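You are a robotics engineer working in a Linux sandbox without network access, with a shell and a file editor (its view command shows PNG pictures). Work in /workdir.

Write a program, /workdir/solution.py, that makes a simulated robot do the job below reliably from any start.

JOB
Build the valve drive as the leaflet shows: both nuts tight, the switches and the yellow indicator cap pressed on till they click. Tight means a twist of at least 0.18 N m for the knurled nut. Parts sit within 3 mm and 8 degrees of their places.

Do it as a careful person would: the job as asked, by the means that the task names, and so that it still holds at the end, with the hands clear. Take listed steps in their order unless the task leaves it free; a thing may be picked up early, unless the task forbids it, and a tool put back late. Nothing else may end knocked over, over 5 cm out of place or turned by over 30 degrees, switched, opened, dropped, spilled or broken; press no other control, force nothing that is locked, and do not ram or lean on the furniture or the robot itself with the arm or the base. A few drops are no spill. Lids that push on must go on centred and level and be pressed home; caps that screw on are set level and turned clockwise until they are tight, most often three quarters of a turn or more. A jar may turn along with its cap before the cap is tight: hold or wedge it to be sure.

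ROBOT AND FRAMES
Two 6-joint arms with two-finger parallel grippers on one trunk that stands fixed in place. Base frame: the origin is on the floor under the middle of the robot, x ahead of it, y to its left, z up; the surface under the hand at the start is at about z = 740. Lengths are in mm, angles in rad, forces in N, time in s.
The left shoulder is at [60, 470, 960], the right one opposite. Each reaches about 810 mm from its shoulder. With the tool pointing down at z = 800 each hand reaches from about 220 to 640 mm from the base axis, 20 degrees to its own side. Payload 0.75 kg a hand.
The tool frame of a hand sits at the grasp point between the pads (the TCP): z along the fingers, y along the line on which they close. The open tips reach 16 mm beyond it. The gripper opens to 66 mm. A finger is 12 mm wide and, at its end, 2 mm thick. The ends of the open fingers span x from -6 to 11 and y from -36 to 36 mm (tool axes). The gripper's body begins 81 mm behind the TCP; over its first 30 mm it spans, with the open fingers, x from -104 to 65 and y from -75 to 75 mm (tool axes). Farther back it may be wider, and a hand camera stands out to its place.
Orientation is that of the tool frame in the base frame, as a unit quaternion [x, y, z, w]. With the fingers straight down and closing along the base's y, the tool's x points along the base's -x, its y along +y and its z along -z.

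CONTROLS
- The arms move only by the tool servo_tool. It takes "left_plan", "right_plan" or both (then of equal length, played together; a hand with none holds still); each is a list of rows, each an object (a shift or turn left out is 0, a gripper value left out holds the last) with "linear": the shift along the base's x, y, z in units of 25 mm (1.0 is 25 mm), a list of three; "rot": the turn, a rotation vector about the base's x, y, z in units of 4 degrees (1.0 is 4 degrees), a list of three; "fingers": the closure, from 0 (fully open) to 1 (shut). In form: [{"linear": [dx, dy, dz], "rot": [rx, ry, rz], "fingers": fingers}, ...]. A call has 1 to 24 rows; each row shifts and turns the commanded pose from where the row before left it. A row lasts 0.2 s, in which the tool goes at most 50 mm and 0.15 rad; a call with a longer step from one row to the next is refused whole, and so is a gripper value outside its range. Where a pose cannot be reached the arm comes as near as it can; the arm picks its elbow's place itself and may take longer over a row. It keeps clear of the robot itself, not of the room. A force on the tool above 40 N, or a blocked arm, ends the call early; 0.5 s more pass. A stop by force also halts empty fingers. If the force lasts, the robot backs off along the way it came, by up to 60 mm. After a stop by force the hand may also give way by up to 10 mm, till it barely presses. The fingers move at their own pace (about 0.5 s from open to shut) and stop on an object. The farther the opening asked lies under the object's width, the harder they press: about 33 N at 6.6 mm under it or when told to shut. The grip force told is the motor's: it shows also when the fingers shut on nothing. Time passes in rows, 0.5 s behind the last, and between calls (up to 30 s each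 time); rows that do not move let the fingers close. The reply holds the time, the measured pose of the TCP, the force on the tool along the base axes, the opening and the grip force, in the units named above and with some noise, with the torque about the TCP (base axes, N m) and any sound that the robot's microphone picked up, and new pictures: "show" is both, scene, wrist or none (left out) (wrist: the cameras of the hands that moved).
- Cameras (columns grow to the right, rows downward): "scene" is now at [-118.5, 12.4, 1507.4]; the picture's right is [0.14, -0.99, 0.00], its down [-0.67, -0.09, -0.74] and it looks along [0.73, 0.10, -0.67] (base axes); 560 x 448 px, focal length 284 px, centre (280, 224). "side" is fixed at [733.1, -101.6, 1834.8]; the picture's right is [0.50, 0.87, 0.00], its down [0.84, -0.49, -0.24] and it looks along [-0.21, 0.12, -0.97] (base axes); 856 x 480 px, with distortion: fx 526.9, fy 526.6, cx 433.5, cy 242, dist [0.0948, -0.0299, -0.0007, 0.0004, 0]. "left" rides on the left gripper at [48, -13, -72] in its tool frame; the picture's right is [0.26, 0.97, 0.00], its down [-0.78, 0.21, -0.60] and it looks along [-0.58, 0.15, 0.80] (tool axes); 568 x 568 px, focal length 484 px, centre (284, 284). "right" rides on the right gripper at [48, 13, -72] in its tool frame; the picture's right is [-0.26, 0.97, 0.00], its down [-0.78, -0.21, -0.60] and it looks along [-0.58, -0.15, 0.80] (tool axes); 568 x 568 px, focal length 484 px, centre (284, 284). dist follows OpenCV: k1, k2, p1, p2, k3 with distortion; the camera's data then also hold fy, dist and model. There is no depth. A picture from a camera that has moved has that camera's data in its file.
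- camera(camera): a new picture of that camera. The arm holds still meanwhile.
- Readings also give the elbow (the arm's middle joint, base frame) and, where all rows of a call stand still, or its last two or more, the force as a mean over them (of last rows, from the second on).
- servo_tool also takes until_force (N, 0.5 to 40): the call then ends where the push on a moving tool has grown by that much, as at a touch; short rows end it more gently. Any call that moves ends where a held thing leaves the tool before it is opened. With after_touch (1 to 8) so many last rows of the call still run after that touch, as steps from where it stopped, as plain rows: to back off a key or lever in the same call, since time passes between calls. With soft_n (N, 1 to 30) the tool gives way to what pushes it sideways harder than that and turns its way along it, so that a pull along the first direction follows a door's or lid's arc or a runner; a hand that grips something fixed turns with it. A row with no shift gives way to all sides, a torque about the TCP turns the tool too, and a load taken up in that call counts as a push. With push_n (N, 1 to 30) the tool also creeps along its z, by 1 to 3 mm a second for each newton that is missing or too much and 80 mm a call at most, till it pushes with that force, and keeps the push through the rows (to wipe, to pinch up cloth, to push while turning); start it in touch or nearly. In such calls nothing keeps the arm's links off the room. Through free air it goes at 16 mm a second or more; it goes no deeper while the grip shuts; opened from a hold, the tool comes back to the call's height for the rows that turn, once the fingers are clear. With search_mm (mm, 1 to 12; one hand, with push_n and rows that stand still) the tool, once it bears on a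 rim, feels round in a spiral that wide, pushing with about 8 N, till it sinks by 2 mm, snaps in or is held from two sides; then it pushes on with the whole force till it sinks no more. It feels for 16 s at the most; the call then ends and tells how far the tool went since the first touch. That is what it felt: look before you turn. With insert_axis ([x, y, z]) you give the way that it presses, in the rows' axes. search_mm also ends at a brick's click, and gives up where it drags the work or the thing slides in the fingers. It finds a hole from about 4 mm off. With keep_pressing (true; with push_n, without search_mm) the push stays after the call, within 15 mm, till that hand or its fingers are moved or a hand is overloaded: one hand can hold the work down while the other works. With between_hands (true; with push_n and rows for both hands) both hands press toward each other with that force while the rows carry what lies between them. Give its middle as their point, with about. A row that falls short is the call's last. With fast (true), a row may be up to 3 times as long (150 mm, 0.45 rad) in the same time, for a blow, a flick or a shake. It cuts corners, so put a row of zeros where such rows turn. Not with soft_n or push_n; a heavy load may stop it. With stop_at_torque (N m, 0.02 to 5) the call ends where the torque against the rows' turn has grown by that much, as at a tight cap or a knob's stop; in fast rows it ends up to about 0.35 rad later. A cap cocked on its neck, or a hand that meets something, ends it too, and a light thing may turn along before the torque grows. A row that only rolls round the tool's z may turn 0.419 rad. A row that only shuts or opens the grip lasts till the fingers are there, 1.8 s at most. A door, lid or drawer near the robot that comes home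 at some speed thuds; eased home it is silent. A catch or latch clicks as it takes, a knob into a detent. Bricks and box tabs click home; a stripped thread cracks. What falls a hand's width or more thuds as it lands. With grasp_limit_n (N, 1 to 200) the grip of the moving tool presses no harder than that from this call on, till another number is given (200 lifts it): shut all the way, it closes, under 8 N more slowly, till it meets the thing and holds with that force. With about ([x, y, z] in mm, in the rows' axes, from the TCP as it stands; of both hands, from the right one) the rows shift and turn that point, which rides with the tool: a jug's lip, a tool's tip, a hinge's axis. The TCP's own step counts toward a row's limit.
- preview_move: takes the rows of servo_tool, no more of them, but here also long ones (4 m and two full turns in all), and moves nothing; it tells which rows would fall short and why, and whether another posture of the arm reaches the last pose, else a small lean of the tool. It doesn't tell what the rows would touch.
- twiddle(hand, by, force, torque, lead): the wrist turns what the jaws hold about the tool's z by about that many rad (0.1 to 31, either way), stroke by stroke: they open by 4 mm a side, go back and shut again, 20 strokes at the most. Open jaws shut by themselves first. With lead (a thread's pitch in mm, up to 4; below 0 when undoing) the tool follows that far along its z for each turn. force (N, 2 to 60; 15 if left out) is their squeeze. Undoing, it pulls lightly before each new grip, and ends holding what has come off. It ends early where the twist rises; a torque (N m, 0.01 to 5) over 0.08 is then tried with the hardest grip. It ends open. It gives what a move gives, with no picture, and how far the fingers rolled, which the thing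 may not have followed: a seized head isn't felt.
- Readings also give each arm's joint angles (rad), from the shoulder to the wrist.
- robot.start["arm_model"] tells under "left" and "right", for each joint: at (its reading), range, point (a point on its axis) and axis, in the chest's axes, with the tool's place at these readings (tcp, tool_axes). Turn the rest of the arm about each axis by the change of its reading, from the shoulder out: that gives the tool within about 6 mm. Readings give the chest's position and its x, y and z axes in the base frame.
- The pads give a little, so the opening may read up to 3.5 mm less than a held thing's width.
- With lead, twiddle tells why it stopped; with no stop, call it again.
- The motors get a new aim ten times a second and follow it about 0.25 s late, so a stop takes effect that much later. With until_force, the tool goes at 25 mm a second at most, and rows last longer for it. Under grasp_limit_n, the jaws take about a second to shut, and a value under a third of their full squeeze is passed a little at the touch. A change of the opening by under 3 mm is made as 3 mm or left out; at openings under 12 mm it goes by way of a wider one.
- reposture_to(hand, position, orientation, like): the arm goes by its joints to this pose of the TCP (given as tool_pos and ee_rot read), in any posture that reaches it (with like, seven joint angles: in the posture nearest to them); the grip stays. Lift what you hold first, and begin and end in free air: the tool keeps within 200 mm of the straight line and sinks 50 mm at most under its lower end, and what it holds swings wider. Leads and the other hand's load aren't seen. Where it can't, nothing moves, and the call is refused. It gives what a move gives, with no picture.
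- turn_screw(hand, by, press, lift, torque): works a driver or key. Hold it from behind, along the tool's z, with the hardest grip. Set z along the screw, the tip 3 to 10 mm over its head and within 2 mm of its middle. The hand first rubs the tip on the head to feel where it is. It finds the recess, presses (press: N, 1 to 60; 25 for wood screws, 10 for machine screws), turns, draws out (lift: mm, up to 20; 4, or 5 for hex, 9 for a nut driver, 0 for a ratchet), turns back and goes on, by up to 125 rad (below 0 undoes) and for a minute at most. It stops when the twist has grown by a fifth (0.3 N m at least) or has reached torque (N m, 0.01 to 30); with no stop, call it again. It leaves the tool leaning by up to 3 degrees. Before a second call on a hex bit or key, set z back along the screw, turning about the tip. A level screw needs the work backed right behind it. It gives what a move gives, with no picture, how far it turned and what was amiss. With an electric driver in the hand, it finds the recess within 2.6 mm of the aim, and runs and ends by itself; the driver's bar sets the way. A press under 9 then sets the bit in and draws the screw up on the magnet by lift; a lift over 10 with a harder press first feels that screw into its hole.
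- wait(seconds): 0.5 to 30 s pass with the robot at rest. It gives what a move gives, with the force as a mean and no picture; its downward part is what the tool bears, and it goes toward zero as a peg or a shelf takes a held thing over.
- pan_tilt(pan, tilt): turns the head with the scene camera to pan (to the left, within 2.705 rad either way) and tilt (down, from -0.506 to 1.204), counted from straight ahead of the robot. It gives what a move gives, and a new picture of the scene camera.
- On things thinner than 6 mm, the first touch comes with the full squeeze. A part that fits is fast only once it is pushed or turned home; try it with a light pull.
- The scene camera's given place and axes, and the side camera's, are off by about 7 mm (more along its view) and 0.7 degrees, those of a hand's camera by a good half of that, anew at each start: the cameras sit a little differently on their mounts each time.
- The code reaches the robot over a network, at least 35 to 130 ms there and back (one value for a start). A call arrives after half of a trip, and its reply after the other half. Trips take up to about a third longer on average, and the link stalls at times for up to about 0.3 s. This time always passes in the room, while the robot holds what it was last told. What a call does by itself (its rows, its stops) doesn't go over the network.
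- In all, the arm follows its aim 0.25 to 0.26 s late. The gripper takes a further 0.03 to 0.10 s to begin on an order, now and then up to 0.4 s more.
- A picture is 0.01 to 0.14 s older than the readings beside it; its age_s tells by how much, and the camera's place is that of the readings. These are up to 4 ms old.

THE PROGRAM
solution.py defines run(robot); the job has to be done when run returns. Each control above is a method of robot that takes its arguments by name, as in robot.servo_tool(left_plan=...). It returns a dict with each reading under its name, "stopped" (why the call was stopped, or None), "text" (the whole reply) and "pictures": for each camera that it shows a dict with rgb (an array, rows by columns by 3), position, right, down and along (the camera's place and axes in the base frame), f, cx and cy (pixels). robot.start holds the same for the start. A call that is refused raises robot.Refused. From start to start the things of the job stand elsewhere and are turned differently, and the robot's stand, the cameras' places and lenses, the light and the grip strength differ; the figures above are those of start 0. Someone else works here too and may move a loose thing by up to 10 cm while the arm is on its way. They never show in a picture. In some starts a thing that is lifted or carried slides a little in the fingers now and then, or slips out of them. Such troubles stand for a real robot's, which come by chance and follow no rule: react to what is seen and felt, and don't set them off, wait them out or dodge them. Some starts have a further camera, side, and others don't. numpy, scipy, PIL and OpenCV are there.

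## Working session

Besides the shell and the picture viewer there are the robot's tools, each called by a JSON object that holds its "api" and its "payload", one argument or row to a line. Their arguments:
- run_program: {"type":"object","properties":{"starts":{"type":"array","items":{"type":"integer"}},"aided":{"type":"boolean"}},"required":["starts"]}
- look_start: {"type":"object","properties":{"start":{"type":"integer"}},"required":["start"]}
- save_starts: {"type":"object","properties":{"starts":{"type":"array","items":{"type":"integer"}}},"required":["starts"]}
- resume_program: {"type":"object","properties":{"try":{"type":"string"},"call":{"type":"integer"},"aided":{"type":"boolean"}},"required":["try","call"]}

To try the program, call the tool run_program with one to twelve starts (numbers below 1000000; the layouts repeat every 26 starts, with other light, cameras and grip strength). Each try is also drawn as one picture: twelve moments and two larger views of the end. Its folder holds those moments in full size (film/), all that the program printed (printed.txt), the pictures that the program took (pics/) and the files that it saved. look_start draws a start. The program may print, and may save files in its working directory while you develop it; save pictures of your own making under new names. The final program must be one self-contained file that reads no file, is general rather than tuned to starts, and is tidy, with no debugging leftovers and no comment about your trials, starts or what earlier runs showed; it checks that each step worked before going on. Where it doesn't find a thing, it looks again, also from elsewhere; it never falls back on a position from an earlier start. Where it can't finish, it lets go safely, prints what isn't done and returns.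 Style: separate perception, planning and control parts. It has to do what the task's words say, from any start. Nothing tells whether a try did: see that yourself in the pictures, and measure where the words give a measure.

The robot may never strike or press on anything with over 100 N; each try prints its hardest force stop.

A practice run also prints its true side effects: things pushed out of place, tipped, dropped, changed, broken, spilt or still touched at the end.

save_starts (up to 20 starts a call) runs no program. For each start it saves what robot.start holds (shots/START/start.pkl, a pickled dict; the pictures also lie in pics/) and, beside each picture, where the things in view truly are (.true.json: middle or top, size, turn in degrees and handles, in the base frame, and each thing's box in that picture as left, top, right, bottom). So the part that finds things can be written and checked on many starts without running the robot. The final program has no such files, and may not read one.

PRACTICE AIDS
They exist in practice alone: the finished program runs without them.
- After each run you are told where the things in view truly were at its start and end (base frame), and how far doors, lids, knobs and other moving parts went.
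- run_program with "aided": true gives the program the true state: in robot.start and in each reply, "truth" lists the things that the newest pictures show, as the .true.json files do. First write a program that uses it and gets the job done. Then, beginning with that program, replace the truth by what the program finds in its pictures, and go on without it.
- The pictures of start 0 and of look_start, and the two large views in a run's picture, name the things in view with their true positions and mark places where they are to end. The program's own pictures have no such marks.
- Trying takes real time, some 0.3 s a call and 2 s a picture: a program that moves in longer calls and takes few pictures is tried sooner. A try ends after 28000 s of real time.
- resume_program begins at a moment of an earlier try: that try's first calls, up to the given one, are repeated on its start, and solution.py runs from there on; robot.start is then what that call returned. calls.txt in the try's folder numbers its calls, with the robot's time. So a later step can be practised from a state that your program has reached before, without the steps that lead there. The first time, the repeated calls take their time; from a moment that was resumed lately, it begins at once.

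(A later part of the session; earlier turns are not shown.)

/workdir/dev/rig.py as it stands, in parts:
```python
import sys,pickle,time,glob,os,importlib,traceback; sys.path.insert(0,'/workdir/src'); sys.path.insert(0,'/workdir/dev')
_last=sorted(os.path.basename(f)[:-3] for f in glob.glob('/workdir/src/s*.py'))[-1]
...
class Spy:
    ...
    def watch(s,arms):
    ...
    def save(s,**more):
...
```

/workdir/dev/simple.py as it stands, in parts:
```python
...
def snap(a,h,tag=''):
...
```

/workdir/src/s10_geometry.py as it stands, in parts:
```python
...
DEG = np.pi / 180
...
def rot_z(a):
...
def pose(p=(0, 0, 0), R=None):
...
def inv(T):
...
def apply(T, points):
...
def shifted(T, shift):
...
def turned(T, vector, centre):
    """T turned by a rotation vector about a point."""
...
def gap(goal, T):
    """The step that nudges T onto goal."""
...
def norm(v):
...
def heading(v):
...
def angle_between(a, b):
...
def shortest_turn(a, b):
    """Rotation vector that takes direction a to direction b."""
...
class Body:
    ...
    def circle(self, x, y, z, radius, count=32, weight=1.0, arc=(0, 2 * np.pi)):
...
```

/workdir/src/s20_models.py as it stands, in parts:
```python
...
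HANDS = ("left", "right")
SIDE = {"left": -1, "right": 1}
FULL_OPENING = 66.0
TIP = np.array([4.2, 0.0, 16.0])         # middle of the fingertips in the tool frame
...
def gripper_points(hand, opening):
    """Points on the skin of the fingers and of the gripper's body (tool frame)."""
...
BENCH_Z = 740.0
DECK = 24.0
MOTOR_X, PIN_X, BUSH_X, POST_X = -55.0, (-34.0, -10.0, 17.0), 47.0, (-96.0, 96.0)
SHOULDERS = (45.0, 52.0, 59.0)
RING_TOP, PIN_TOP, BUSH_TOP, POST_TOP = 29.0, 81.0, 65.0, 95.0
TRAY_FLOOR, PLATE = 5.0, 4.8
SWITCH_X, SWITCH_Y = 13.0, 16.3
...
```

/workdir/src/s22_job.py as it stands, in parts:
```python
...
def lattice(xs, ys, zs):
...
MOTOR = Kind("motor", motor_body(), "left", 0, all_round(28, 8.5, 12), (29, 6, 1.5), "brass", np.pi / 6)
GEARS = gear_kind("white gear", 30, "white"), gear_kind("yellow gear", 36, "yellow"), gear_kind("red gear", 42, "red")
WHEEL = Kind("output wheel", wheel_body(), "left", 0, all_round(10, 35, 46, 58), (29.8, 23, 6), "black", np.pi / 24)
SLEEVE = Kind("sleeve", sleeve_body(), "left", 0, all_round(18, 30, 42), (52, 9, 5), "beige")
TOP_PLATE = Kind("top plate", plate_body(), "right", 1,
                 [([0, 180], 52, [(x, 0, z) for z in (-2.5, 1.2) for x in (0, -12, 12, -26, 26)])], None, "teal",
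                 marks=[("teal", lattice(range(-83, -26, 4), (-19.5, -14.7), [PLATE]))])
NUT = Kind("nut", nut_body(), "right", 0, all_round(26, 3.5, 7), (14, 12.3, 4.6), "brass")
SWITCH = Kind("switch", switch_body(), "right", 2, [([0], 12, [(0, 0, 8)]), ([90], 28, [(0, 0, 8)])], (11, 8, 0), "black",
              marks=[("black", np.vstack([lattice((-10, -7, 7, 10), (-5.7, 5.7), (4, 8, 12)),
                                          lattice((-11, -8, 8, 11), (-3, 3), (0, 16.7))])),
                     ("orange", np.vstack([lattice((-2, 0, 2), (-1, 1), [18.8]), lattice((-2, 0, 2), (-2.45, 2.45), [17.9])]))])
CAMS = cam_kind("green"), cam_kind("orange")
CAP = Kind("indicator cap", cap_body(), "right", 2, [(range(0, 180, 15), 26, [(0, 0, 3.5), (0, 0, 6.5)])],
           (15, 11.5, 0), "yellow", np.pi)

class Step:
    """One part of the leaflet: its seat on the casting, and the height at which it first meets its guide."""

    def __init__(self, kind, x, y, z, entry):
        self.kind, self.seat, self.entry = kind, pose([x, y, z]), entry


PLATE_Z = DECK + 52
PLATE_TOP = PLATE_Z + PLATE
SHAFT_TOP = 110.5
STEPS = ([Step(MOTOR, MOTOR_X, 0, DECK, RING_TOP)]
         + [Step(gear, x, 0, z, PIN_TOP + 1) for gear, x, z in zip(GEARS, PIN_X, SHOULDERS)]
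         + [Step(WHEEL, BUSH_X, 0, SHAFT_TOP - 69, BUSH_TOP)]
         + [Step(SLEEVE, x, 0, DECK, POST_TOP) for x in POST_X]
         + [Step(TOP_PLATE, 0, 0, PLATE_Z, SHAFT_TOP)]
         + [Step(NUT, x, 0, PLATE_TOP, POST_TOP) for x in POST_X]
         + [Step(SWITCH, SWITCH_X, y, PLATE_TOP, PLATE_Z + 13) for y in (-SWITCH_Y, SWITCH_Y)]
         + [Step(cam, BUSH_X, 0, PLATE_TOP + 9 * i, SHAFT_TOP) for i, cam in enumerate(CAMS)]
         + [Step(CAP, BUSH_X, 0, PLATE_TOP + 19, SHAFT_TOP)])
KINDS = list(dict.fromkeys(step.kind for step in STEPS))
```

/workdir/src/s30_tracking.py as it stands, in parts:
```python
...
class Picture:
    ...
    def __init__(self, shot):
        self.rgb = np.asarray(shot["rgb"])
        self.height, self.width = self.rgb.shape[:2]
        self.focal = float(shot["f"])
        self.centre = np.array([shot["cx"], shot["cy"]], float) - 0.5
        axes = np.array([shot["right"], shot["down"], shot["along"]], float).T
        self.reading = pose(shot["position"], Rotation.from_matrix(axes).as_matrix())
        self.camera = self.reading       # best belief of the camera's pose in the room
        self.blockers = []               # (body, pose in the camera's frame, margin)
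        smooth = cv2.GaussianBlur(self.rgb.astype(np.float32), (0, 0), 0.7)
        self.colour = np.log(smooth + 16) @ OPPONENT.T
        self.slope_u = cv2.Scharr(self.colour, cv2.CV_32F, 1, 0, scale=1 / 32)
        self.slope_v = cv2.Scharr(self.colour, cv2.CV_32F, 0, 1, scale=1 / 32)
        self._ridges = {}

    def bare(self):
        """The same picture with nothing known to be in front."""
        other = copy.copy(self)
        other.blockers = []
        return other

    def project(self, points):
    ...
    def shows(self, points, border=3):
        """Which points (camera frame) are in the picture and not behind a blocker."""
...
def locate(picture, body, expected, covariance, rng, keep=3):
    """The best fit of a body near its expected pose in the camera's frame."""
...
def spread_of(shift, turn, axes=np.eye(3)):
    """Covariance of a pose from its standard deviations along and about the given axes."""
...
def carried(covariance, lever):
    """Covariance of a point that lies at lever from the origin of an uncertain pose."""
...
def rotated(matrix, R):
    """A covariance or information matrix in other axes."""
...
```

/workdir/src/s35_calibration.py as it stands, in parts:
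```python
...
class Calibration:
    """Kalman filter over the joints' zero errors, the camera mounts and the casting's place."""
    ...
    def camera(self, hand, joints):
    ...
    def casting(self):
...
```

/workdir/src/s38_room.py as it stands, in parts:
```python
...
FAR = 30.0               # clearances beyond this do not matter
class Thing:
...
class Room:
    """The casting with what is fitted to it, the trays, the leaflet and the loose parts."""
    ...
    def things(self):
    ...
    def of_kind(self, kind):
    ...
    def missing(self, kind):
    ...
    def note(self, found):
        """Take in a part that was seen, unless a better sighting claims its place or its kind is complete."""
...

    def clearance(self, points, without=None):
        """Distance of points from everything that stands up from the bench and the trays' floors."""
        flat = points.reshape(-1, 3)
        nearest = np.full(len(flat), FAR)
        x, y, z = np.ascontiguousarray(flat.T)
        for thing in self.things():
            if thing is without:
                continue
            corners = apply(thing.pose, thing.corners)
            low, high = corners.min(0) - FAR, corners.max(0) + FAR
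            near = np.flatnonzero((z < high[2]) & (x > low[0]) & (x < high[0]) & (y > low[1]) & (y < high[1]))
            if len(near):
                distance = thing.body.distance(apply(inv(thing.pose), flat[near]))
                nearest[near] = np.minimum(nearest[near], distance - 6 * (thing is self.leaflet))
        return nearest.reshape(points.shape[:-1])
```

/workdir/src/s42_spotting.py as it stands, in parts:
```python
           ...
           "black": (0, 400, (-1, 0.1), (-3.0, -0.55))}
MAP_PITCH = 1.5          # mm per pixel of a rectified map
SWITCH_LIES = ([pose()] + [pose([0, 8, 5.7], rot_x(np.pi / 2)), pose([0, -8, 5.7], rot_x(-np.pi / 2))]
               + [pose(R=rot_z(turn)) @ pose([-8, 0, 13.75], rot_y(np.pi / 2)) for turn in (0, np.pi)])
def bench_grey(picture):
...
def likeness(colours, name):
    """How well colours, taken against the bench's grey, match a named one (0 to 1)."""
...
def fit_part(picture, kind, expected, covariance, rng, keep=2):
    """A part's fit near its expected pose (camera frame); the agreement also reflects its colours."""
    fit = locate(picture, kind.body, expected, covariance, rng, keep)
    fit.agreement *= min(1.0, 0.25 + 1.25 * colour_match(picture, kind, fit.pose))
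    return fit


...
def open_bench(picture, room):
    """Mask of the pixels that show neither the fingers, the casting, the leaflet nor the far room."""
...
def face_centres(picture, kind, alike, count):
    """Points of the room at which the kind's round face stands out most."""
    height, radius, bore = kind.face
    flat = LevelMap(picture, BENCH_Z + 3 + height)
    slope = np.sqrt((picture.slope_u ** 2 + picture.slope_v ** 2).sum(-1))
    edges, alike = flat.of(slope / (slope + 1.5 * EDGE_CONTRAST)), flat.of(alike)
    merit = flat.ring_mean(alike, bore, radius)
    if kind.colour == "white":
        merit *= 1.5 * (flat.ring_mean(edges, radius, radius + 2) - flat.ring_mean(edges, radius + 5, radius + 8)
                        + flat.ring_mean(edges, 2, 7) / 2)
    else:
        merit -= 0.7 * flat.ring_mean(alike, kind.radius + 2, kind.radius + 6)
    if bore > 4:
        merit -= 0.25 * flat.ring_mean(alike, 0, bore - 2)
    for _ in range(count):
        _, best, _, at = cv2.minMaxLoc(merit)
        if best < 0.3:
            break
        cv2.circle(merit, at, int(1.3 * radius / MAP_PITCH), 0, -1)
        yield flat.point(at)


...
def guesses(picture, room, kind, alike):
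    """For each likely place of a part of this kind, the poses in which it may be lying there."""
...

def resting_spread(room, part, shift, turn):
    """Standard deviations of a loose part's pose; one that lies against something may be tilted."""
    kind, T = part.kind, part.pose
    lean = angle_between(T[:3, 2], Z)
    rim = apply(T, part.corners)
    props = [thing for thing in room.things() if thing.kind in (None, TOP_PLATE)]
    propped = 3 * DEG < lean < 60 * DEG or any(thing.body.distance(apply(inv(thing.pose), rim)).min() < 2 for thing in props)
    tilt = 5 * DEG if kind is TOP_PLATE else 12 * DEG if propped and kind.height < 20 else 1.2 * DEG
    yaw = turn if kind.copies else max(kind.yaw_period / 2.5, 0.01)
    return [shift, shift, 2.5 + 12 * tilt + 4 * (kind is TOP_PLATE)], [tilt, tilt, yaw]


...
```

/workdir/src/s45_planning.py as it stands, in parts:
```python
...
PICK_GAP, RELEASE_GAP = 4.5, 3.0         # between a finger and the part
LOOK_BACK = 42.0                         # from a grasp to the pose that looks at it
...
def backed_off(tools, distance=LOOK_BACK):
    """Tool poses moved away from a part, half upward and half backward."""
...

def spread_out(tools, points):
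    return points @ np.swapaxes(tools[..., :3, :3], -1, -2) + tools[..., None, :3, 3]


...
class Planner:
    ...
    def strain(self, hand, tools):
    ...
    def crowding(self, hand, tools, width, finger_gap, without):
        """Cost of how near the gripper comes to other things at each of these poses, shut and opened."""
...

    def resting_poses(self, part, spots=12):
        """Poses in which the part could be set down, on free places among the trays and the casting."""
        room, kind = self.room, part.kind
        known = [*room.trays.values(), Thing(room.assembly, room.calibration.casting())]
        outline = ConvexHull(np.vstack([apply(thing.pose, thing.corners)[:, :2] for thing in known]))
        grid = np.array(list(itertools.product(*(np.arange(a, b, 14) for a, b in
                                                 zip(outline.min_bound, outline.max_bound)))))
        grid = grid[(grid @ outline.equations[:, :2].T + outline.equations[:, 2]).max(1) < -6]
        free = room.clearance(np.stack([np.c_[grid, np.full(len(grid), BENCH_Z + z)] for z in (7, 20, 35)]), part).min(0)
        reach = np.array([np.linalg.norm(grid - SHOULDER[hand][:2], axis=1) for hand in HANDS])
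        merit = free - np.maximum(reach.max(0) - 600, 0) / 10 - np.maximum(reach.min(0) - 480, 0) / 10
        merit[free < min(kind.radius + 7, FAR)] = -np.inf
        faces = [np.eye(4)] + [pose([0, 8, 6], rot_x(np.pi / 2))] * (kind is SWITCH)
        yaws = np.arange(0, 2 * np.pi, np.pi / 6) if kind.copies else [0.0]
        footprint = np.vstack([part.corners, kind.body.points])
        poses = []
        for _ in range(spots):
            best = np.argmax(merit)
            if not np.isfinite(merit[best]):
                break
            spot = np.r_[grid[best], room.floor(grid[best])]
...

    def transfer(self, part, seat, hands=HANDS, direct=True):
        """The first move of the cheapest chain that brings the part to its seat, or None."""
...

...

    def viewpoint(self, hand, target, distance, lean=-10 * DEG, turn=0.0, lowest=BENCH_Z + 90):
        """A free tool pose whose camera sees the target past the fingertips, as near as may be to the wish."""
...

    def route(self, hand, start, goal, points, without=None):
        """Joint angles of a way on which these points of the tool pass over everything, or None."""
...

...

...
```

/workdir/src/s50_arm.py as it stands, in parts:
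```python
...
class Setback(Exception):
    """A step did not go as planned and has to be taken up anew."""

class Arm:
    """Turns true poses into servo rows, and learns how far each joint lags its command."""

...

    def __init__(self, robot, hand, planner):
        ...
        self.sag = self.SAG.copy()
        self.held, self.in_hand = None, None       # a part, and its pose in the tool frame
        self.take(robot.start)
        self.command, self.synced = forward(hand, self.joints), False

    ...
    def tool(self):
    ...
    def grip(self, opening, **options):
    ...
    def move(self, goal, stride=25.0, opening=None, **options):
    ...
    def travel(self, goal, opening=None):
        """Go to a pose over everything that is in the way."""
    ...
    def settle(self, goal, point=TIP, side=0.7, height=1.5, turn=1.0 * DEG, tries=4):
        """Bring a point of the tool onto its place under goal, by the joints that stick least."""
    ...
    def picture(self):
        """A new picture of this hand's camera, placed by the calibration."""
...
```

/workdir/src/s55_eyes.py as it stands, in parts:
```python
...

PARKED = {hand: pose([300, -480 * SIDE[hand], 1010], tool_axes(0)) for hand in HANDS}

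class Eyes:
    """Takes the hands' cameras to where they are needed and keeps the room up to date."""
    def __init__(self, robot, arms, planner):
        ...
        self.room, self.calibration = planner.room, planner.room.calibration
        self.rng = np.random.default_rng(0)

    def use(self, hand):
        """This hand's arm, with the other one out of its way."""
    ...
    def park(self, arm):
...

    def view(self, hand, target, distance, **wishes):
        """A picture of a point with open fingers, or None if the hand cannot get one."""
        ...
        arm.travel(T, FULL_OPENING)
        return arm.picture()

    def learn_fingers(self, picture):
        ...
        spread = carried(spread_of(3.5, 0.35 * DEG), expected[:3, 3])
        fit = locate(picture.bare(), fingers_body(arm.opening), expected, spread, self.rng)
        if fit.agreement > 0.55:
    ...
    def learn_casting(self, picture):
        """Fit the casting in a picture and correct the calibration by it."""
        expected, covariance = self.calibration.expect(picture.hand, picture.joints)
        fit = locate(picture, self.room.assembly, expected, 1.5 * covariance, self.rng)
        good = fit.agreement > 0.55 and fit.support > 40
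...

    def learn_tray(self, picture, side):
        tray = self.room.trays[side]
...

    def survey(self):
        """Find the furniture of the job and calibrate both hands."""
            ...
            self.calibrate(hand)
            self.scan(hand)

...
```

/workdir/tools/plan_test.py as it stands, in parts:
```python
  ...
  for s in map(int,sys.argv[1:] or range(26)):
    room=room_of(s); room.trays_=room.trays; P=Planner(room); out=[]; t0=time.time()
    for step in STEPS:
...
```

```bash
cd /workdir && python3 - <<'E'
p='/workdir/src/s42_spotting.py'; s=open(p).read()
a=s.index('def resting_spread'); 
s=s[:a]+'''def may_be_propped(room, part):
    rim = apply(part.pose, part.corners)
    props = [thing for thing in room.things() if thing.kind in (None, TOP_PLATE) and thing is not part]
    return any(thing.body.distance(apply(inv(thing.pose), rim)).min() < 2 for thing in props)


def levelled(part):
    """The part's pose, turned about its middle so that the face which is lowest lies flat."""
    axes = part.pose[:3, :3].T
    up = axes[np.argmax(np.abs(axes[:, 2]))]
    return turned(part.pose, shortest_turn(up * np.sign(up[2]), Z), part.middle)


def refit(picture, room, part, rng, shift=4.0, turn=5 * DEG):
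    """Fit a loose part near where it is believed to be: lying flat, unless it fits clearly better tilted."""
    kind = part.kind
    yaw = turn if kind.copies else max(kind.yaw_period / 2.5, 0.01)

    def near(T, height, tilt):
        expected = inv(picture.camera) @ T
        spread = picture.spread([shift, shift, height], [tilt, tilt, yaw])
        return fit_part(picture, kind, expected, carried(spread, -expected[:3, 2] * kind.height / 2), rng)
    if kind is TOP_PLATE:
        return near(part.pose, 1 + shift, 0.7 * shift * DEG)
    fit = near(levelled(part), 2.5, 1.0 * DEG)
    if norm(gap(levelled(part), part.pose)[3:]) > 3 * DEG or may_be_propped(room, part):
        tilted = near(part.pose, 4, 12 * DEG)
        fit = tilted if tilted.agreement > fit.agreement + 0.04 else fit
    return fit


def spot_parts(picture, room, kinds, rng):
    """Add the parts of these kinds that the picture shows to the room, or improve those known already."""
    free, colours = open_bench(picture, room), picture.colour - picture.grey
    for kind in kinds:
        for poses in guesses(picture, room, kind, likeness(colours, kind.colour) * free):
            shift, turn = (7, 3 * DEG) if kind is TOP_PLATE else (2.5, 12 * DEG)
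            trials = [Thing(kind.body, T, kind) for T in poses]
            fit = max((refit(picture, room, trial, rng, shift, turn) for trial in trials), key=lambda fit: fit.agreement)
            whole = picture.shows(apply(fit.pose, trials[0].corners)).mean()
            if fit.agreement > FOUND and whole > 0.6:
                room.note(Thing(kind.body, picture.camera @ fit.pose, kind, fit.agreement * (0.5 + whole / 2)))
'''
s=s.replace('''MAP_PITCH = 1.5 ''','''FOUND = 0.56             # agreement from which a fit counts
MAP_PITCH = 1.5 ''')
s=s.replace('''    fit.agreement *= min(1.0''','''    if kind in (*GEARS[1:], WHEEL):      # their teeth blur, but their colours are telling
        fit.agreement **= 0.5
    fit.agreement *= min(1.0''')
s=s.replace("cv2.circle(merit, at, int(1.3 * radius / MAP_PITCH), 0, -1)","cv2.circle(merit, at, int(1.1 * kind.radius / MAP_PITCH), 0, -1)")
open(p,'w').write(s)

p='/workdir/src/s22_job.py'; s=open(p).read()
a=s.index('class Step:')
s=s[:a]+'''class Step:
    """One part of the leaflet: its seat on the casting, and the heights at which it meets a guide."""

    def __init__(self, kind, x, y, z, *entries):
        self.kind, self.seat, self.entries = kind, pose([x, y, z]), entries


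PLATE_Z = DECK + 52
PLATE_TOP = PLATE_Z + PLATE
SHAFT_TOP = 110.5
STEPS = ([Step(MOTOR, MOTOR_X, 0, DECK, RING_TOP)]
         + [Step(gear, x, 0, z, PIN_TOP + 1) for gear, x, z in zip(GEARS, PIN_X, SHOULDERS)]
         + [Step(WHEEL, BUSH_X, 0, SHAFT_TOP - 69, BUSH_TOP)]
         + [Step(SLEEVE, x, 0, DECK, POST_TOP) for x in POST_X]
         + [Step(TOP_PLATE, 0, 0, PLATE_Z, SHAFT_TOP, POST_TOP)]
         + [Step(NUT, x, 0, PLATE_TOP, POST_TOP) for x in POST_X]
         + [Step(SWITCH, SWITCH_X, y, PLATE_TOP, PLATE_Z + 13) for y in (-SWITCH_Y, SWITCH_Y)]
         + [Step(cam, BUSH_X, 0, PLATE_TOP + 9 * i, SHAFT_TOP) for i, cam in enumerate(CAMS)]
         + [Step(CAP, BUSH_X, 0, PLATE_TOP + 19, SHAFT_TOP)])
KINDS = list(dict.fromkeys(step.kind for step in STEPS))
'''
open(p,'w').write(s)

p='/workdir/src/s38_room.py'; s=open(p).read()
s=s.replace('''    def clearance(self, points, without=None):''','''    def support(self, points):
        """Height of the highest bench, tray floor or tray rim under these points."""
        height = BENCH_Z
        for tray in self.trays.values():
            outside = (np.abs(apply(inv(tray.pose), points)[:, :2]) - [105, 119]).max(1)
            if outside.min() < 1:
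                height = max(height, BENCH_Z + (TRAY_FLOOR if outside.max() < -5 else TRAY_RIM))
        return height

    def clearance(self, points, *without):''').replace("if thing is without:","if thing in without:")
open(p,'w').write(s)
p='/workdir/src/s20_models.py'; s=open(p).read()
s=s.replace("TRAY_FLOOR, PLATE = 5.0, 4.8","TRAY_FLOOR, TRAY_RIM, PLATE = 5.0, 9.0, 4.8")
open(p,'w').write(s)

p='/workdir/src/s45_planning.py'; s=open(p).read()
a=s.index('    def resting_poses'); b=s.index('    def transfer(')
s=s[:a]+'''    def resting_poses(self, part):
        """Poses in which the part could be set down among the trays and the casting; the plate may span rims."""
        room, kind, spans = self.room, part.kind, part.kind is TOP_PLATE
        known = [*room.trays.values(), Thing(room.assembly, room.calibration.casting())]
        outline = ConvexHull(np.vstack([apply(thing.pose, thing.corners)[:, :2] for thing in known]))

        def beyond(points):
            return (points[..., :2] @ outline.equations[:, :2].T + outline.equations[:, 2]).max(-1)

        def free(points):
            if not spans:
                return room.clearance(points, part)
            lifted = points + (BENCH_Z + TRAY_RIM + 9 - points[..., 2:]) * Z
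            return np.minimum(room.clearance(points, part, *room.trays.values()), 3.3 * room.clearance(lifted, part) - 12)
        grid = lattice(*(np.arange(a, b, 14) for a, b in zip(outline.min_bound, outline.max_bound)), [BENCH_Z])
        grid = grid[beyond(grid) < -6]
        room_left = free(np.stack([grid + z * Z for z in (7, 20, 35)])).min(0)
        reach = np.array([np.linalg.norm(grid[:, :2] - SHOULDER[hand][:2], axis=1) for hand in HANDS])
        merit = room_left - np.maximum(reach.max(0) - 600, 0) / 10 - np.maximum(reach.min(0) - 480, 0) / 10
        merit[room_left < min(kind.radius + 7, 15 if spans else FAR)] = -np.inf
        faces = SWITCH_LIES[:2] if kind is SWITCH else [pose()]
        yaws = np.arange(0, 2 * np.pi, np.pi / 6) if kind.copies else [0.0]
        footprint = lattice(np.linspace(-110, 110, 23), (-26, -13, 0, 13, 26), [0]) if spans else part.corners
        poses = []
        while len(poses) < 12 * len(yaws) * len(faces) and np.isfinite(merit.max()):
            spot = grid[np.argmax(merit)]
            merit[np.linalg.norm(grid - spot, axis=1) < 55] = -np.inf
            candidates = np.array([pose(spot, rot_z(yaw)) @ face for yaw in yaws for face in faces])
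            for T in candidates:
                T[2, 3] += room.support(apply(T, footprint)) - BENCH_Z
            points = spread_out(candidates, footprint)
            poses += list(candidates[(beyond(points).max(1) < 70) & (free(points).min(-1) > 7)])
        return poses

'''+s[b:]
s=s.replace('''    def viewpoint(self''','''    def can_grip(self, hand, tool, width, finger_gap, part):
        return bool(np.isfinite(self.strain(hand, tool) + self.crowding(hand, tool[None], width, finger_gap, part)[0]))

    def placement(self, hand, part, in_hand, width, goals, finger_gap):
        """Of these poses for a held part and their symmetric copies, the easiest one, or None."""
        copies = part.kind.copies or 72
        goals = np.array([goal @ pose(R=rot_z(2 * np.pi * i / copies)) for goal in goals for i in range(copies)])
        tools = goals @ inv(in_hand)
        cost = self.strain(hand, tools) + 0.3 * self.strain(hand, backed_off(tools))
        cost[tools[:, 2, 2] > -0.45] = np.inf
        easiest = [i for i in np.argsort(cost)[:150] if np.isfinite(cost[i])]
        if not easiest:
            return None
        cost = cost[easiest] + self.crowding(hand, tools[easiest], width, finger_gap, part)
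        return goals[easiest[np.argmin(cost)]] if np.isfinite(cost.min()) else None

    def lookout(self, hand, tool, opening):
        """A free pose behind a grasp from which to look at it, and the widest free opening there."""
        for distance, wide in itertools.product((LOOK_BACK, 58, 75), (FULL_OPENING, opening)):
            T = backed_off(tool, distance)
            skin = apply(T, np.vstack(gripper_points(hand, round(wide))))
            if np.isfinite(self.strain(hand, T)) and self.room.clearance(skin).min() > 9:
                return T, wide
        return backed_off(tool), opening

    def viewpoint(self''')
s=s.replace("def route(self, hand, start, goal, points, without=None):","def route(self, hand, start, goal, points, without):")
open(p,'w').write(s)
E
sed -i 's/room.trays_=room.trays; //' tools/plan_test.py
python3 tools/spot_test.py '' | cut -c1-330 & python3 tools/plan_test.py 0 1 2 3 4 5 6 7 8 9 10 11 12 13 14 15 16 17 18 19 20 21 22 23 24 25 > /tmp/plan.txt; wait; cat /tmp/plan.txt
```

```text
ns/013_start0 11s MISSING [] FALSE [('switch', np.float64(0.58)), ('switch', np.float64(0.48))] 
    whi 0.99 d4, mot 0.74 d4, sle 0.88 d4, red 0.69 d5, out 0.83 d4, sle 0.88 d4, yel 0.73 d4, nut 0.91 d5, gre 0.91 d4 y0, swi 0.81 d6, top 0.84 d4 y0, swi 0.78 d3, ind 0.98 d4 y0, nut 0.89 d5 t11/0, ora 0.89 d6 y-1
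ns/013_start1 9s MISSING [] FALSE [('switch', np.float64(0.57)), ('switch', np.float64(0.58))] 
    red 0.70 d1, whi 0.92 d2, yel 0.65 d1, out 0.78 d3, sle 0.87 d2, sle 0.84 d1, mot 0.59 d2, nut 0.86 d2, ind 0.79 d2 y0, gre 0.79 d3 y0, ora 0.81 d3 y0, nut 0.91 d2 t7/0, swi 0.75 d1, top 0.67 d2 y0, swi 0.58 d146
ns/013_start3 8s MISSING [] FALSE [] 
    whi 0.97 d1, yel 0.75 d1, red 0.92 d1, out 0.73 d0, sle 0.90 d0, mot 0.64 d1, sle 0.77 d1, ora 0.88 d1 y0, nut 0.88 d2, nut 0.88 d2, swi 0.62 d14, swi 0.87 d2, gre 0.93 d4 y0, ind 0.83 d0 y0, top 0.82 d1 y0
ns/013_start5 7s MISSING [] FALSE [] 
    red 0.75 d6, out 0.78 d6, sle 0.90 d6, sle 0.90 d7, mot 0.70 d8, whi 0.95 d8, yel 0.72 d8, nut 0.86 d4, nut 0.82 d4, gre 0.89 d4 y0, ind 0.81 d4 y0, top 0.75 d4 y0, ora 0.82 d2 y-1, swi 0.73 d3, swi 0.75 d2
ns/013_start6 7s MISSING [] FALSE [] 
    nut 0.88 d4, nut 0.84 d5, swi 0.65 d14, ora 0.84 d4 y1, top 0.84 d5 y0, gre 0.89 d5 y0, ind 0.83 d6 y0, swi 0.79 d7, mot 0.75 d5, red 0.82 d5, sle 0.90 d5, whi 0.98 d6, sle 0.89 d6, yel 0.75 d6, out 0.71 d5
ns/013_start8 9s MISSING ['switch'] FALSE [] 
    red 0.87 d10, sle 0.89 d11, mot 0.75 d11, whi 0.98 d10, yel 0.97 d10, out 0.85 d12, sle 0.87 d10, nut 0.79 d9 t0/7, ind 0.58 d8 y77, top 0.78 d8 y0, swi 0.82 d9, gre 0.89 d7 y0, ora 0.80 d10 y0, nut 0.80 d7
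0 5s L8 L8 L12 L16 L20 L0 L32 R-20 R-4 R36 R-45 R-40 R28 R32 R28
1 6s L16 L12 L8 L4 L0 L24 L0 R40 R44 R12 R55 R50 R-28 R-28 R20
2 15s L0 L0 L0 L0 L-4 L0 L0 R36L0 R12 L-28 R-40 R50L0 L20 L32 R0L0
3 12s L0 L0 L4 L12 L16 L0 L28 R0L12 R12L0 R28 R50 R15L-45 R0L20 R32 R32
4 7s L28 L-28 L28 L32 L36 L16 L48 R-8R28 R12 R52 R20R-40R30 R50L-30 R40 R44 R36
5 9s L0 L4 L12 L16 L24 L0 L36 X R24 L40 R60 R55 R0L28 R-4L24 R44
6 7s L52 L44 L36 L28 L20 L0R32 L8 R0L32 R32 R28 R50L30 R30R-40R25 R28L28 R-32 R28
7 7s L0R28 L0R24 L44 L36 L32 L0R36 L24 R32R-20 R36 R4 R20L-50 R20R-40 R8R12 R8 R8
8 10s L12 L8 L0 L0 L0 L20 L0 R28L8 L28 R40 R-60 X R8L0 R8L0 R32L0
9 7s L0 L0 L0 L0 L0 L0 L8 X L16 R32 R10L-40 R50L5 L20 L0 R20L-4
10 5s L-4 L8 L8 L12 L16 L0 L-28 R28 R12L0 R4 R10L-45 R25 R16 R16 R16
11 11s L0 L0 L0 L0 L4 L0 L12 X R12 R0L12 R-35 R50L0 R0L-4 R44 R0L4
12 10s L0 L0 L0 L0 L4 L0 L16 R24L-4 L16 R0L16 R50 R55 R12L4 R12L16 R12L8
13 9s L20 L16 L12 L8 L0 L28 L0 R16L16 L28 R16L12 R50L-10 R35L-45 R16L12 R28L4 R28L4
14 7s L4 L8 L16 L20 L24 L0 L40 R44L20 R36 R12L36 R50L25 R-10L-45 R12L28 R16L28 R12L28
15 3s L0R36 L32 L32 L32 L32 L36 L28 R24 R48 R0 R-30L-45 R55R15 R12 R12 R12
16 9s L16 L12 L8 L0 L4 L28 L0 R-16L16L8 L44 L20 R60 R55 R12L0 R8L0 R8L0
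17 4s L4 L12 L16 L20 L28 L0 L40 R-16L40 R12 R36 R-60 X R28 R40 R28
18 9s L-28 L28 L32 L36 L40 L20 L52 R40 R16 R36L48 R50R-40 R0L-40 R40L40 R36L40 R48
19 8s L16 L16 L12 L16 L16 L12 L20 R16R24 R4 R16L20 R55R30 R-15R-40L15 R-16L20 R40 R40
20 3s L28 L-28 L20 L16 L8 L36 L0 R-16 R24 R0 R-20 R-45 R-8 X R12
21 9s L4 L0 L0 L0 L0 L12 L0 R16L-8 R24L12 L36 R15L-40 R50L0 R12L-4 R12L0 R12L0
22 4s L0R8 L28 L32 L32 L36 L24 L44 R16 R-16 R36 R55 R-45 R0R28 R28 R28
23 6s L0 L0 L0 X L0 L0 L12 R0L-12 R24 L32 X R50L0 R36 R0L16 R40
24 6s L-20R0 L12R0 R36 L12R0 R32 L0R12 L44 R0 R12 R0 X R5R-45 R-4 R-4 R0
25 7s L0 L0 L0 L0 L0 L0 L0 X L36 L36 R55L20 R-5R-40L0 R4L12 R40L0 R4L12
```

```bash
cd /workdir && python3 - <<'E'
p='/workdir/src/s42_spotting.py'; s=open(p).read()
s=s.replace("if kind in (*GEARS[1:], WHEEL):  ","if kind in (MOTOR, *GEARS[1:], WHEEL):  ")
s=s.replace('''FOUND = 0.56             # agreement from which a fit counts''','''FOUND, SURE = 0.58, 0.68             # agreements from which a fit counts, and needs no second look''')
open(p,'w').write(s)

p='/workdir/src/s30_tracking.py'; s=open(p).read()
s=s.replace('''    def bare(self):
        """The same picture with nothing known to be in front."""
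        other = copy.copy(self)
        other.blockers = []
        return other
''','''    def screened(self, blockers):
        """The same picture with other things known to be in front."""
        other = copy.copy(self)
        other.blockers = blockers
        return other
''')
s=s.replace('''        self.blockers = []               # (body''','''        self.hand = self.joints = self.grey = None      # of a hand's camera
        self.blockers = []               # (body''')
open(p,'w').write(s)

p='/workdir/src/s55_eyes.py'; s=open(p).read()
s=s.replace("picture.bare()","picture.screened([])")
s=s.replace('''        self.rng = np.random.default_rng(0)
''','''        self.rng = np.random.default_rng(0)
        self.greys = {hand: [] for hand in HANDS}
''')
s=s.replace('''    def view(self, hand''','''    def snap(self, arm):
        picture = arm.picture()
        if arm.held:
            arm.held.pose = arm.tool @ arm.in_hand
        greys = self.greys[arm.hand]
        if len(greys) < 5:
            greys.append(bench_grey(picture))
        picture.grey = np.median(greys, 0)
        return picture

    def around(self, picture, subject=None):
        """The picture with everything but the subject (by default the casting) known to be in front."""
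        back = inv(picture.camera)
        others = [thing for thing in self.room.things()
                  if thing is not subject and (subject or thing.body is not self.room.assembly)]
        return picture.screened(picture.blockers + [(thing.body, back @ thing.pose, -0.4) for thing in others
                                                    if norm(thing.pose[:3, 3] - picture.camera[:3, 3]) < 450])

    def view(self, hand''')
s=s.replace("        return arm.picture()\n","        return self.snap(arm)\n")
s=s.replace("fit = locate(picture, self.room.assembly, expected","fit = locate(self.around(picture), self.room.assembly, expected")
a=s.index('    def learn_tray'); b=s.index('    def survey')
s=s[:a]+'''    def learn_tray(self, picture, tray, shift):
        spread = picture.spread([shift, shift, 2.5], np.array([0.5, 0.5, shift / 3]) * DEG)
        fit = locate(self.around(picture, tray), tray.body, inv(picture.camera) @ tray.pose, spread, self.rng, 2)
        if fit.agreement > 0.6 and fit.support > 25:
            T = picture.camera @ fit.pose
            tray.pose, tray.quality = pose([*T[:2, 3], BENCH_Z], rot_z(heading(T[:3, 0]))), fit.agreement

'''+s[b:]
a=s.index('            self.scan(hand)')
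s=s[:a]+'''            self.scan(hand, [kind for kind in KINDS if kind.side == hand], room.trays[hand].pose[:3, 3], 3, 6)

    def wanting(self, kinds):
        return [kind for kind in kinds
                if self.room.missing(kind) > 0 or any(part.quality < SURE for part in self.room.of_kind(kind))]

    def scan(self, side, kinds, centre, fewest, most, turn=0.0):
        """Look at the bench round a point till the parts of these kinds are found."""
        tray, taken = self.room.trays[side], 0
        for dx, dy in SCAN_PATTERN:
            if taken >= most or (taken >= fewest and not self.wanting(kinds)):
                break
            target = np.r_[centre[:2], BENCH_Z] + [dx, -SIDE[side] * dy, 0]
            hand = min(HANDS, key=lambda hand: norm(target - SHOULDER[hand]) - 80 * (hand == side))
            picture = self.view(hand, target, 310, turn=turn)
            if picture:
                taken += 1
                self.learn_tray(picture, tray, 4 if tray.quality else 12)
                spot_parts(picture, self.room, kinds if taken <= fewest else self.wanting(kinds), self.rng)

    def find(self, kind, last_seen=None):
        """Look for a part: where it was last, then round its tray, the casting and the other tray."""
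        room = self.room
        places = [(kind.side, room.trays[kind.side].pose[:3, 3], 10, 0.0),
                  (kind.side, self.calibration.casting()[:3, 3], 5, 0.0),
                  *((side, tray.pose[:3, 3], 5, 0.0) for side, tray in room.trays.items() if side != kind.side),
                  (kind.side, room.trays[kind.side].pose[:3, 3], 10, 35 * DEG * SIDE[kind.side])]
        if last_seen is not None:
            places.insert(0, (min(HANDS, key=lambda side: norm(room.trays[side].pose[:3, 3] - last_seen)), last_seen, 5, 0.0))
        wanted = len(room.of_kind(kind)) + 1
        for side, centre, most, turn in places:
            if len(room.of_kind(kind)) < wanted:
                self.scan(side, [kind], centre, 1, most, turn)
        return len(room.of_kind(kind)) >= wanted

    def inspect(self, arm, part):
        """Take a close look at a loose part and its neighbours; False if it is not there."""
        room, picture = self.room, self.snap(arm)
        middle = part.middle
        for tray in room.trays.values():
            if norm(tray.pose[:3, 3] - middle) < 220:
                self.learn_tray(picture, tray, 3)
        for other in sorted(room.parts, key=lambda other: other is not part):
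            if other is part or norm(other.middle - middle) < 80 + other.kind.radius:
                view = self.around(picture, other)
                whole = view.shows(apply(inv(picture.camera) @ other.pose, other.corners + 2 * Z)).mean()
                fit = refit(view, room, other, self.rng) if other is part or whole > 0.6 else None
                if fit and fit.agreement > FOUND:
                    other.pose, other.quality = picture.camera @ fit.pose, max(fit.agreement, other.quality)
                elif other is part or (fit and whole > 0.9 and fit.agreement < 0.35):
                    room.parts.remove(other)
        nearby = [kind for kind in KINDS if room.missing(kind) > 0]
        spot_parts(picture, room, nearby, self.rng)
        return part in room.parts

    def check_hold(self, arm, picture):
        """Measure how the held part sits between the fingers; False if it is not seen there."""
        kind, mount = arm.held.kind, self.calibration.mount(arm.hand)
        view = picture.screened(picture.blockers[:1])
        best = None
        for start, scale in ((arm.gripped, 1.0), (arm.in_hand, 3.5)):
            spread = carried(spread_of(scale * np.array([1.2, 0.5, 1.2]), scale * np.array([1.0, 1.5, 1.2]) * DEG),
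                             start[:3, 3] - TIP)
            spread[3:, 3:] += np.outer(start[:3, 2], start[:3, 2]) * (0 if kind.copies else kind.yaw_period / 2.5) ** 2
            fit = fit_part(view, kind, inv(mount) @ start, rotated(spread, mount[:3, :3].T), self.rng, 3)
            if best is None or fit.agreement > best.agreement + 0.07:
                best = fit
            if best.agreement > 0.8:
                break
        if best.agreement > 0.5:
            arm.in_hand = mount @ best.pose
            arm.held.pose = arm.tool @ arm.in_hand
            if norm(gap(arm.in_hand, arm.gripped) * [1, 1, 1, 40, 40, 40]) > 3:
                arm.gripped = arm.in_hand
        return best.agreement > 0.5

    def seen_on_casting(self, arm, part, expected):
        """The pose in the casting's frame of a part that was left near the expected one, or None."""
        picture, kind = self.snap(arm), part.kind
        part.pose = self.calibration.casting() @ expected
        self.learn_casting(picture)
        part.pose = self.calibration.casting() @ expected
        view, fits = self.around(picture, part), []
        yaw = 4 * DEG if kind.copies else max(kind.yaw_period / 2.5, 0.01)
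        for shift, height, tilt in ((0.5, 2.5, 0.6 * DEG), (3, 8, 6 * DEG)):
            spread = picture.spread([shift, shift, height], [tilt, tilt, yaw])
            fits.append(fit_part(view, kind, inv(picture.camera) @ part.pose, spread, self.rng, 3))
            if fits[0].agreement > 0.78:
                break
        fit = fits[-1] if fits[-1].agreement > fits[0].agreement + 0.07 else fits[0]
        if fit.agreement < 0.5:
            return None
        part.pose = picture.camera @ fit.pose
        return inv(self.calibration.casting()) @ part.pose
'''
s=s.replace('''PARKED = {''','''SCAN_PATTERN = ((0, 0), (0, -120), (0, 120), (-95, 100), (-95, -100), (95, 0), (95, 130), (95, -130), (0, 240), (-170, 0))
PARKED = {''')
open(p,'w').write(s)

p='/workdir/src/s50_arm.py'; s=open(p).read()
s=s.replace('''        self.held, self.in_hand = None, None       # a part, and its pose in the tool frame
''','''        self.held = None
        self.gripped = self.in_hand = None         # its pose in the tool frame, as gripped and as last seen
''')
open(p,'w').write(s)
E
cat > src/s60_handling.py <<'E'
from s55_eyes import *  # LINK

# =====================================================================================
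# Control: picking parts up, setting them down and guiding them onto their seats
# =====================================================================================

HOVER = 5.0              # between a held part and the top of its guide


def log(*a):  # LINK
    pass  # LINK


class Handler:
    def __init__(self, eyes):
        self.eyes, self.planner = eyes, eyes.planner
        self.room, self.calibration = eyes.room, eyes.calibration

    def on_casting(self, arm):
        """Pose of the held part in the casting's frame."""
        return inv(self.calibration.casting()) @ arm.tool @ arm.in_hand

    def pick(self, part, transfer):
        """Look at the part from behind the grasp, grip it and lift it."""
        arm, width = self.eyes.use(transfer.hand), transfer.width
        opening = min(width + 2 * PICK_GAP, FULL_OPENING)
        for _ in range(3):
            planned = part.pose @ transfer.grasp
            arm.travel(*self.planner.lookout(arm.hand, planned, opening))
            before = part.middle
            if not self.eyes.inspect(arm, part):
                raise Missing(part.kind, before)
            tool = part.pose @ transfer.grasp
            if not self.planner.can_grip(arm.hand, tool, width, PICK_GAP, part):
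                raise Setback("the %s cannot be gripped as planned" % part.kind.name)
            log("look", gap(tool, planned) * [1, 1, 1, 57, 57, 57], part.quality)  # LINK
            if norm(gap(tool, planned)[:3]) < 9:
                break
        arm.move(backed_off(tool, 30), opening=opening)
        if not (arm.move(tool, 12) and arm.settle(tool, side=1.3, height=1.0, turn=1.5 * DEG, tries=2)):
            if arm.stopped or norm(apply(arm.tool, TIP) - apply(tool, TIP)) > 2.5:
                arm.move(backed_off(tool))
                raise Setback("the fingers did not get round the %s" % part.kind.name)
        in_hand = inv(arm.tool) @ part.pose
        log("at grasp", gap(arm.tool, tool) * [1, 1, 1, 57, 57, 57])  # LINK
        arm.grip(0)
        log("closed", arm.opening, width, gap(arm.tool, tool) * [1, 1, 1, 57, 57, 57])  # LINK
        if not width - 4 < arm.opening < width + 2:
            arm.grip(opening)
            arm.move(backed_off(tool))
            raise Setback("the grip on the %s was %.1f mm wide" % (part.kind.name, arm.opening))
        arm.held, arm.width = part, width
        arm.in_hand = arm.gripped = centred(in_hand, inv(transfer.grasp))
        arm.move(shifted(arm.tool, self.lift_for(part) * Z), 12, learn=0.3)
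        self.confirm_hold(arm, self.eyes.snap(arm))

    def lift_for(self, part):
        """How far a part has to go straight up to be free."""
        T = inv(self.calibration.casting()) @ part.pose
        on_casting = (np.abs(T[:2, 3]) < [115, 38]).all()
        return max(SHAFT_TOP + HOVER - T[2, 3], 12) if on_casting else 28.0

    def confirm_hold(self, arm, picture):
        part = arm.held
        if arm.opening < arm.width - 5 or not self.eyes.check_hold(arm, picture):
            self.lose(arm)
            raise Missing(part.kind, part.middle)
        log("in hand", gap(arm.in_hand, arm.gripped) * [1, 1, 1, 57, 57, 57], arm.opening)  # LINK

    def lose(self, arm):
        self.room.parts.remove(arm.held)
        arm.held = None

    def release(self, arm, finger_gap):
        """Open the fingers and go back to where the part can be seen."""
        part, opening = arm.held, min(arm.width + 2 * finger_gap, FULL_OPENING)
        part.pose = arm.tool @ arm.in_hand
        arm.grip(opening)
        arm.held = None
        T, wide = self.planner.lookout(arm.hand, arm.tool, opening)
        arm.move(T, 14)
        if wide > opening:
            arm.grip(wide)

    def set_down(self, arm, goal):
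        """Stand the held part on the bench or a tray."""
        part = arm.held
        arm.travel(shifted(goal, 22 * Z) @ inv(arm.in_hand))
        self.confirm_hold(arm, self.eyes.snap(arm))
        tool = goal @ inv(arm.in_hand)
        arm.move(shifted(tool, 5 * Z), 10)
        for depth in (1.5, 4.0, 6.5):
            arm.move(shifted(tool, -depth * Z), 4, learn=0)
            log("down", depth, gap(arm.tool, tool) * [1, 1, 1, 57, 57, 57])  # LINK
            if arm.stopped or (arm.tool @ arm.in_hand)[2, 3] > goal[2, 3] - depth + 1.5:
                break
        self.release(arm, PICK_GAP)

    def aim(self, arm, step, seat, aside):
        """Hold the part just over its guide, going by a picture that shows both."""
        def hover(height):
            return self.calibration.casting() @ shifted(seat, aside + (height - seat[2, 3]) * Z) @ inv(arm.in_hand)
        height = step.entries[0] + HOVER
        if norm(gap(hover(height), arm.tool)[:2]) > 12:
            arm.travel(hover(height + 25))
            self.look_down(arm)
        arm.move(hover(height + 2), 10)
        self.look_down(arm)
        ok = arm.settle(hover(height - 2), arm.in_hand[:3, 3], side=0.6, height=1.5, turn=0.6 * DEG, tries=3)
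        log("aim", ok, gap(self.on_casting(arm), seat) * [1, 1, 1, 57, 57, 57])  # LINK

    def look_down(self, arm):
        picture = self.eyes.snap(arm)
        self.confirm_hold(arm, picture)
        before = self.on_casting(arm)  # LINK
        ok = self.eyes.learn_casting(picture)
        log("casting", ok, gap(self.on_casting(arm), before) * [1, 1, 1, 57, 57, 57])  # LINK

    def lower(self, arm, seat, height, stride=6.0):
        """Lower the held part along its guide; by how much it stays above the height."""
        goal = self.calibration.casting() @ shifted(seat, (height - seat[2, 3]) * Z) @ inv(arm.in_hand)
        arm.move(goal, stride, learn=0)
        log("lower", height - seat[2, 3], gap(self.on_casting(arm), seat) * [1, 1, 1, 57, 57, 57], arm.force, arm.stopped)  # LINK
        return self.on_casting(arm)[2, 3] - height

    def insert(self, arm, step, seat):
        """Bring the held part down onto its seat (casting's frame), trying anew where it catches."""
        for attempt in range(7):
            aside = 0.9 * (attempt > 1) * rot_z(2.4 * attempt) @ X
            self.aim(arm, step, seat, aside)
            heights = [max(entry - 7, seat[2, 3] - 2) for entry in step.entries]
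            if all(self.lower(arm, shifted(seat, aside), height, 4) < 3.5 for height in heights):
                if self.lower(arm, seat, seat[2, 3] - 2, 8) < 4:
                    return
            self.lower(arm, seat, step.entries[0] + HOVER + 6, 10)
        raise Setback("the %s does not go onto its seat" % step.kind.name)
E
python3 - <<'E'
p='/workdir/src/s50_arm.py'; s=open(p).read()
s=s.replace('''class Arm:''','''class Missing(Setback):
    """A part is not where it was."""

    def __init__(self, kind, last_seen):
        super().__init__("the %s is not where it was" % kind.name)
        self.kind, self.last_seen = kind, last_seen


class Arm:''',1)
s=s.replace("        self.held = None\n","        self.held, self.width = None, 0.0\n",1)
open(p,'w').write(s)
p='/workdir/src/s45_planning.py'; s=open(p).read()
s=s.replace('''def spread_out(''','''def centred(in_hand, planned):
    """Where closing fingers bring a part: the grasp's errors across the fingers are squeezed out."""
    error = gap(in_hand, planned)
    centre = apply(in_hand, apply(inv(planned), TIP))
    T = turned(in_hand, -error[3:] * [1, 0, 1], centre)
    return shifted(T, -centre[1] * Y)


def spread_out(''',1)
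open(p,'w').write(s)
E
cat > dev/trial.py <<'E'
from rig import *
import s60_handling
def setup(robot):
    robot=Spy(robot); room=Room(Calibration()); planner=Planner(room)
    arms={h:Arm(robot,h,planner) for h in HANDS}; robot.watch(arms); eyes=Eyes(robot,arms,planner)
    def log(*a): robot.notes.append('%d %.0fs '%(robot.n,robot.t)+' '.join('%.2f'%x if isinstance(x,float) else str(x) for x in a))
    for m in list(sys.modules.values()):
        if getattr(m,'__name__','')[:1]=='s' and m.__name__[1:3].isdigit(): m.log=log
    return robot,room,planner,arms,eyes,log
def finish(robot,room):
    robot.save(cal=room.calibration,trays={k:t.pose for k,t in room.trays.items()},leaflet=room.leaflet.pose if room.leaflet else None,parts=[(q.kind.name,q.pose) for q in room.parts])
    open('notes.txt','w').write('\n'.join(robot.notes)+'\n')
E
cat > solution.py <<'E'
import sys; sys.path.insert(0,'/workdir/dev')
from trial import *
def run(robot):
    robot,room,planner,arms,eyes,log=setup(robot); H=Handler(eyes); cal=room.calibration; done=[]
    try:
        eyes.survey(); log([(p.kind.name,round(p.quality,2)) for p in room.parts])
        for i,step in enumerate(STEPS[:8]):
            for attempt in range(5):
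                try:
                    if not room.of_kind(step.kind): eyes.find(step.kind)
                    part=room.of_kind(step.kind)[0]; robot.tag=step.kind.name
                    tr=planner.transfer(part,cal.casting()@step.seat); seat=inv(cal.casting())@tr.goal
                    log('==',step.kind.name,tr.hand,tr.seated,'lean %.0f'%(angle_between((tr.goal@tr.grasp)[:3,2],-Z)/DEG),tr.grasp[:3,3])
                    H.pick(part,tr); arm=arms[tr.hand]
                    if not tr.seated: H.set_down(arm,tr.goal); continue
                    H.insert(arm,step,seat); T=H.on_casting(arm); H.release(arm,RELEASE_GAP)
                    T=eyes.seen_on_casting(arm,part,seat); log('seen',None if T is None else gap(T,seat)*[1,1,1,57,57,57])
                    room.fit(step,part); done.append(i); break
                except Setback as e:
                    log('SETBACK',e); print(e)
                    if any(a.held for a in arms.values()): raise
        for a in arms.values(): eyes.park(a)
    except Exception: print(traceback.format_exc()[-500:])
    finish(robot,room); print(done)
E
python3 -c "import solution"
```

```text
(no output)
```

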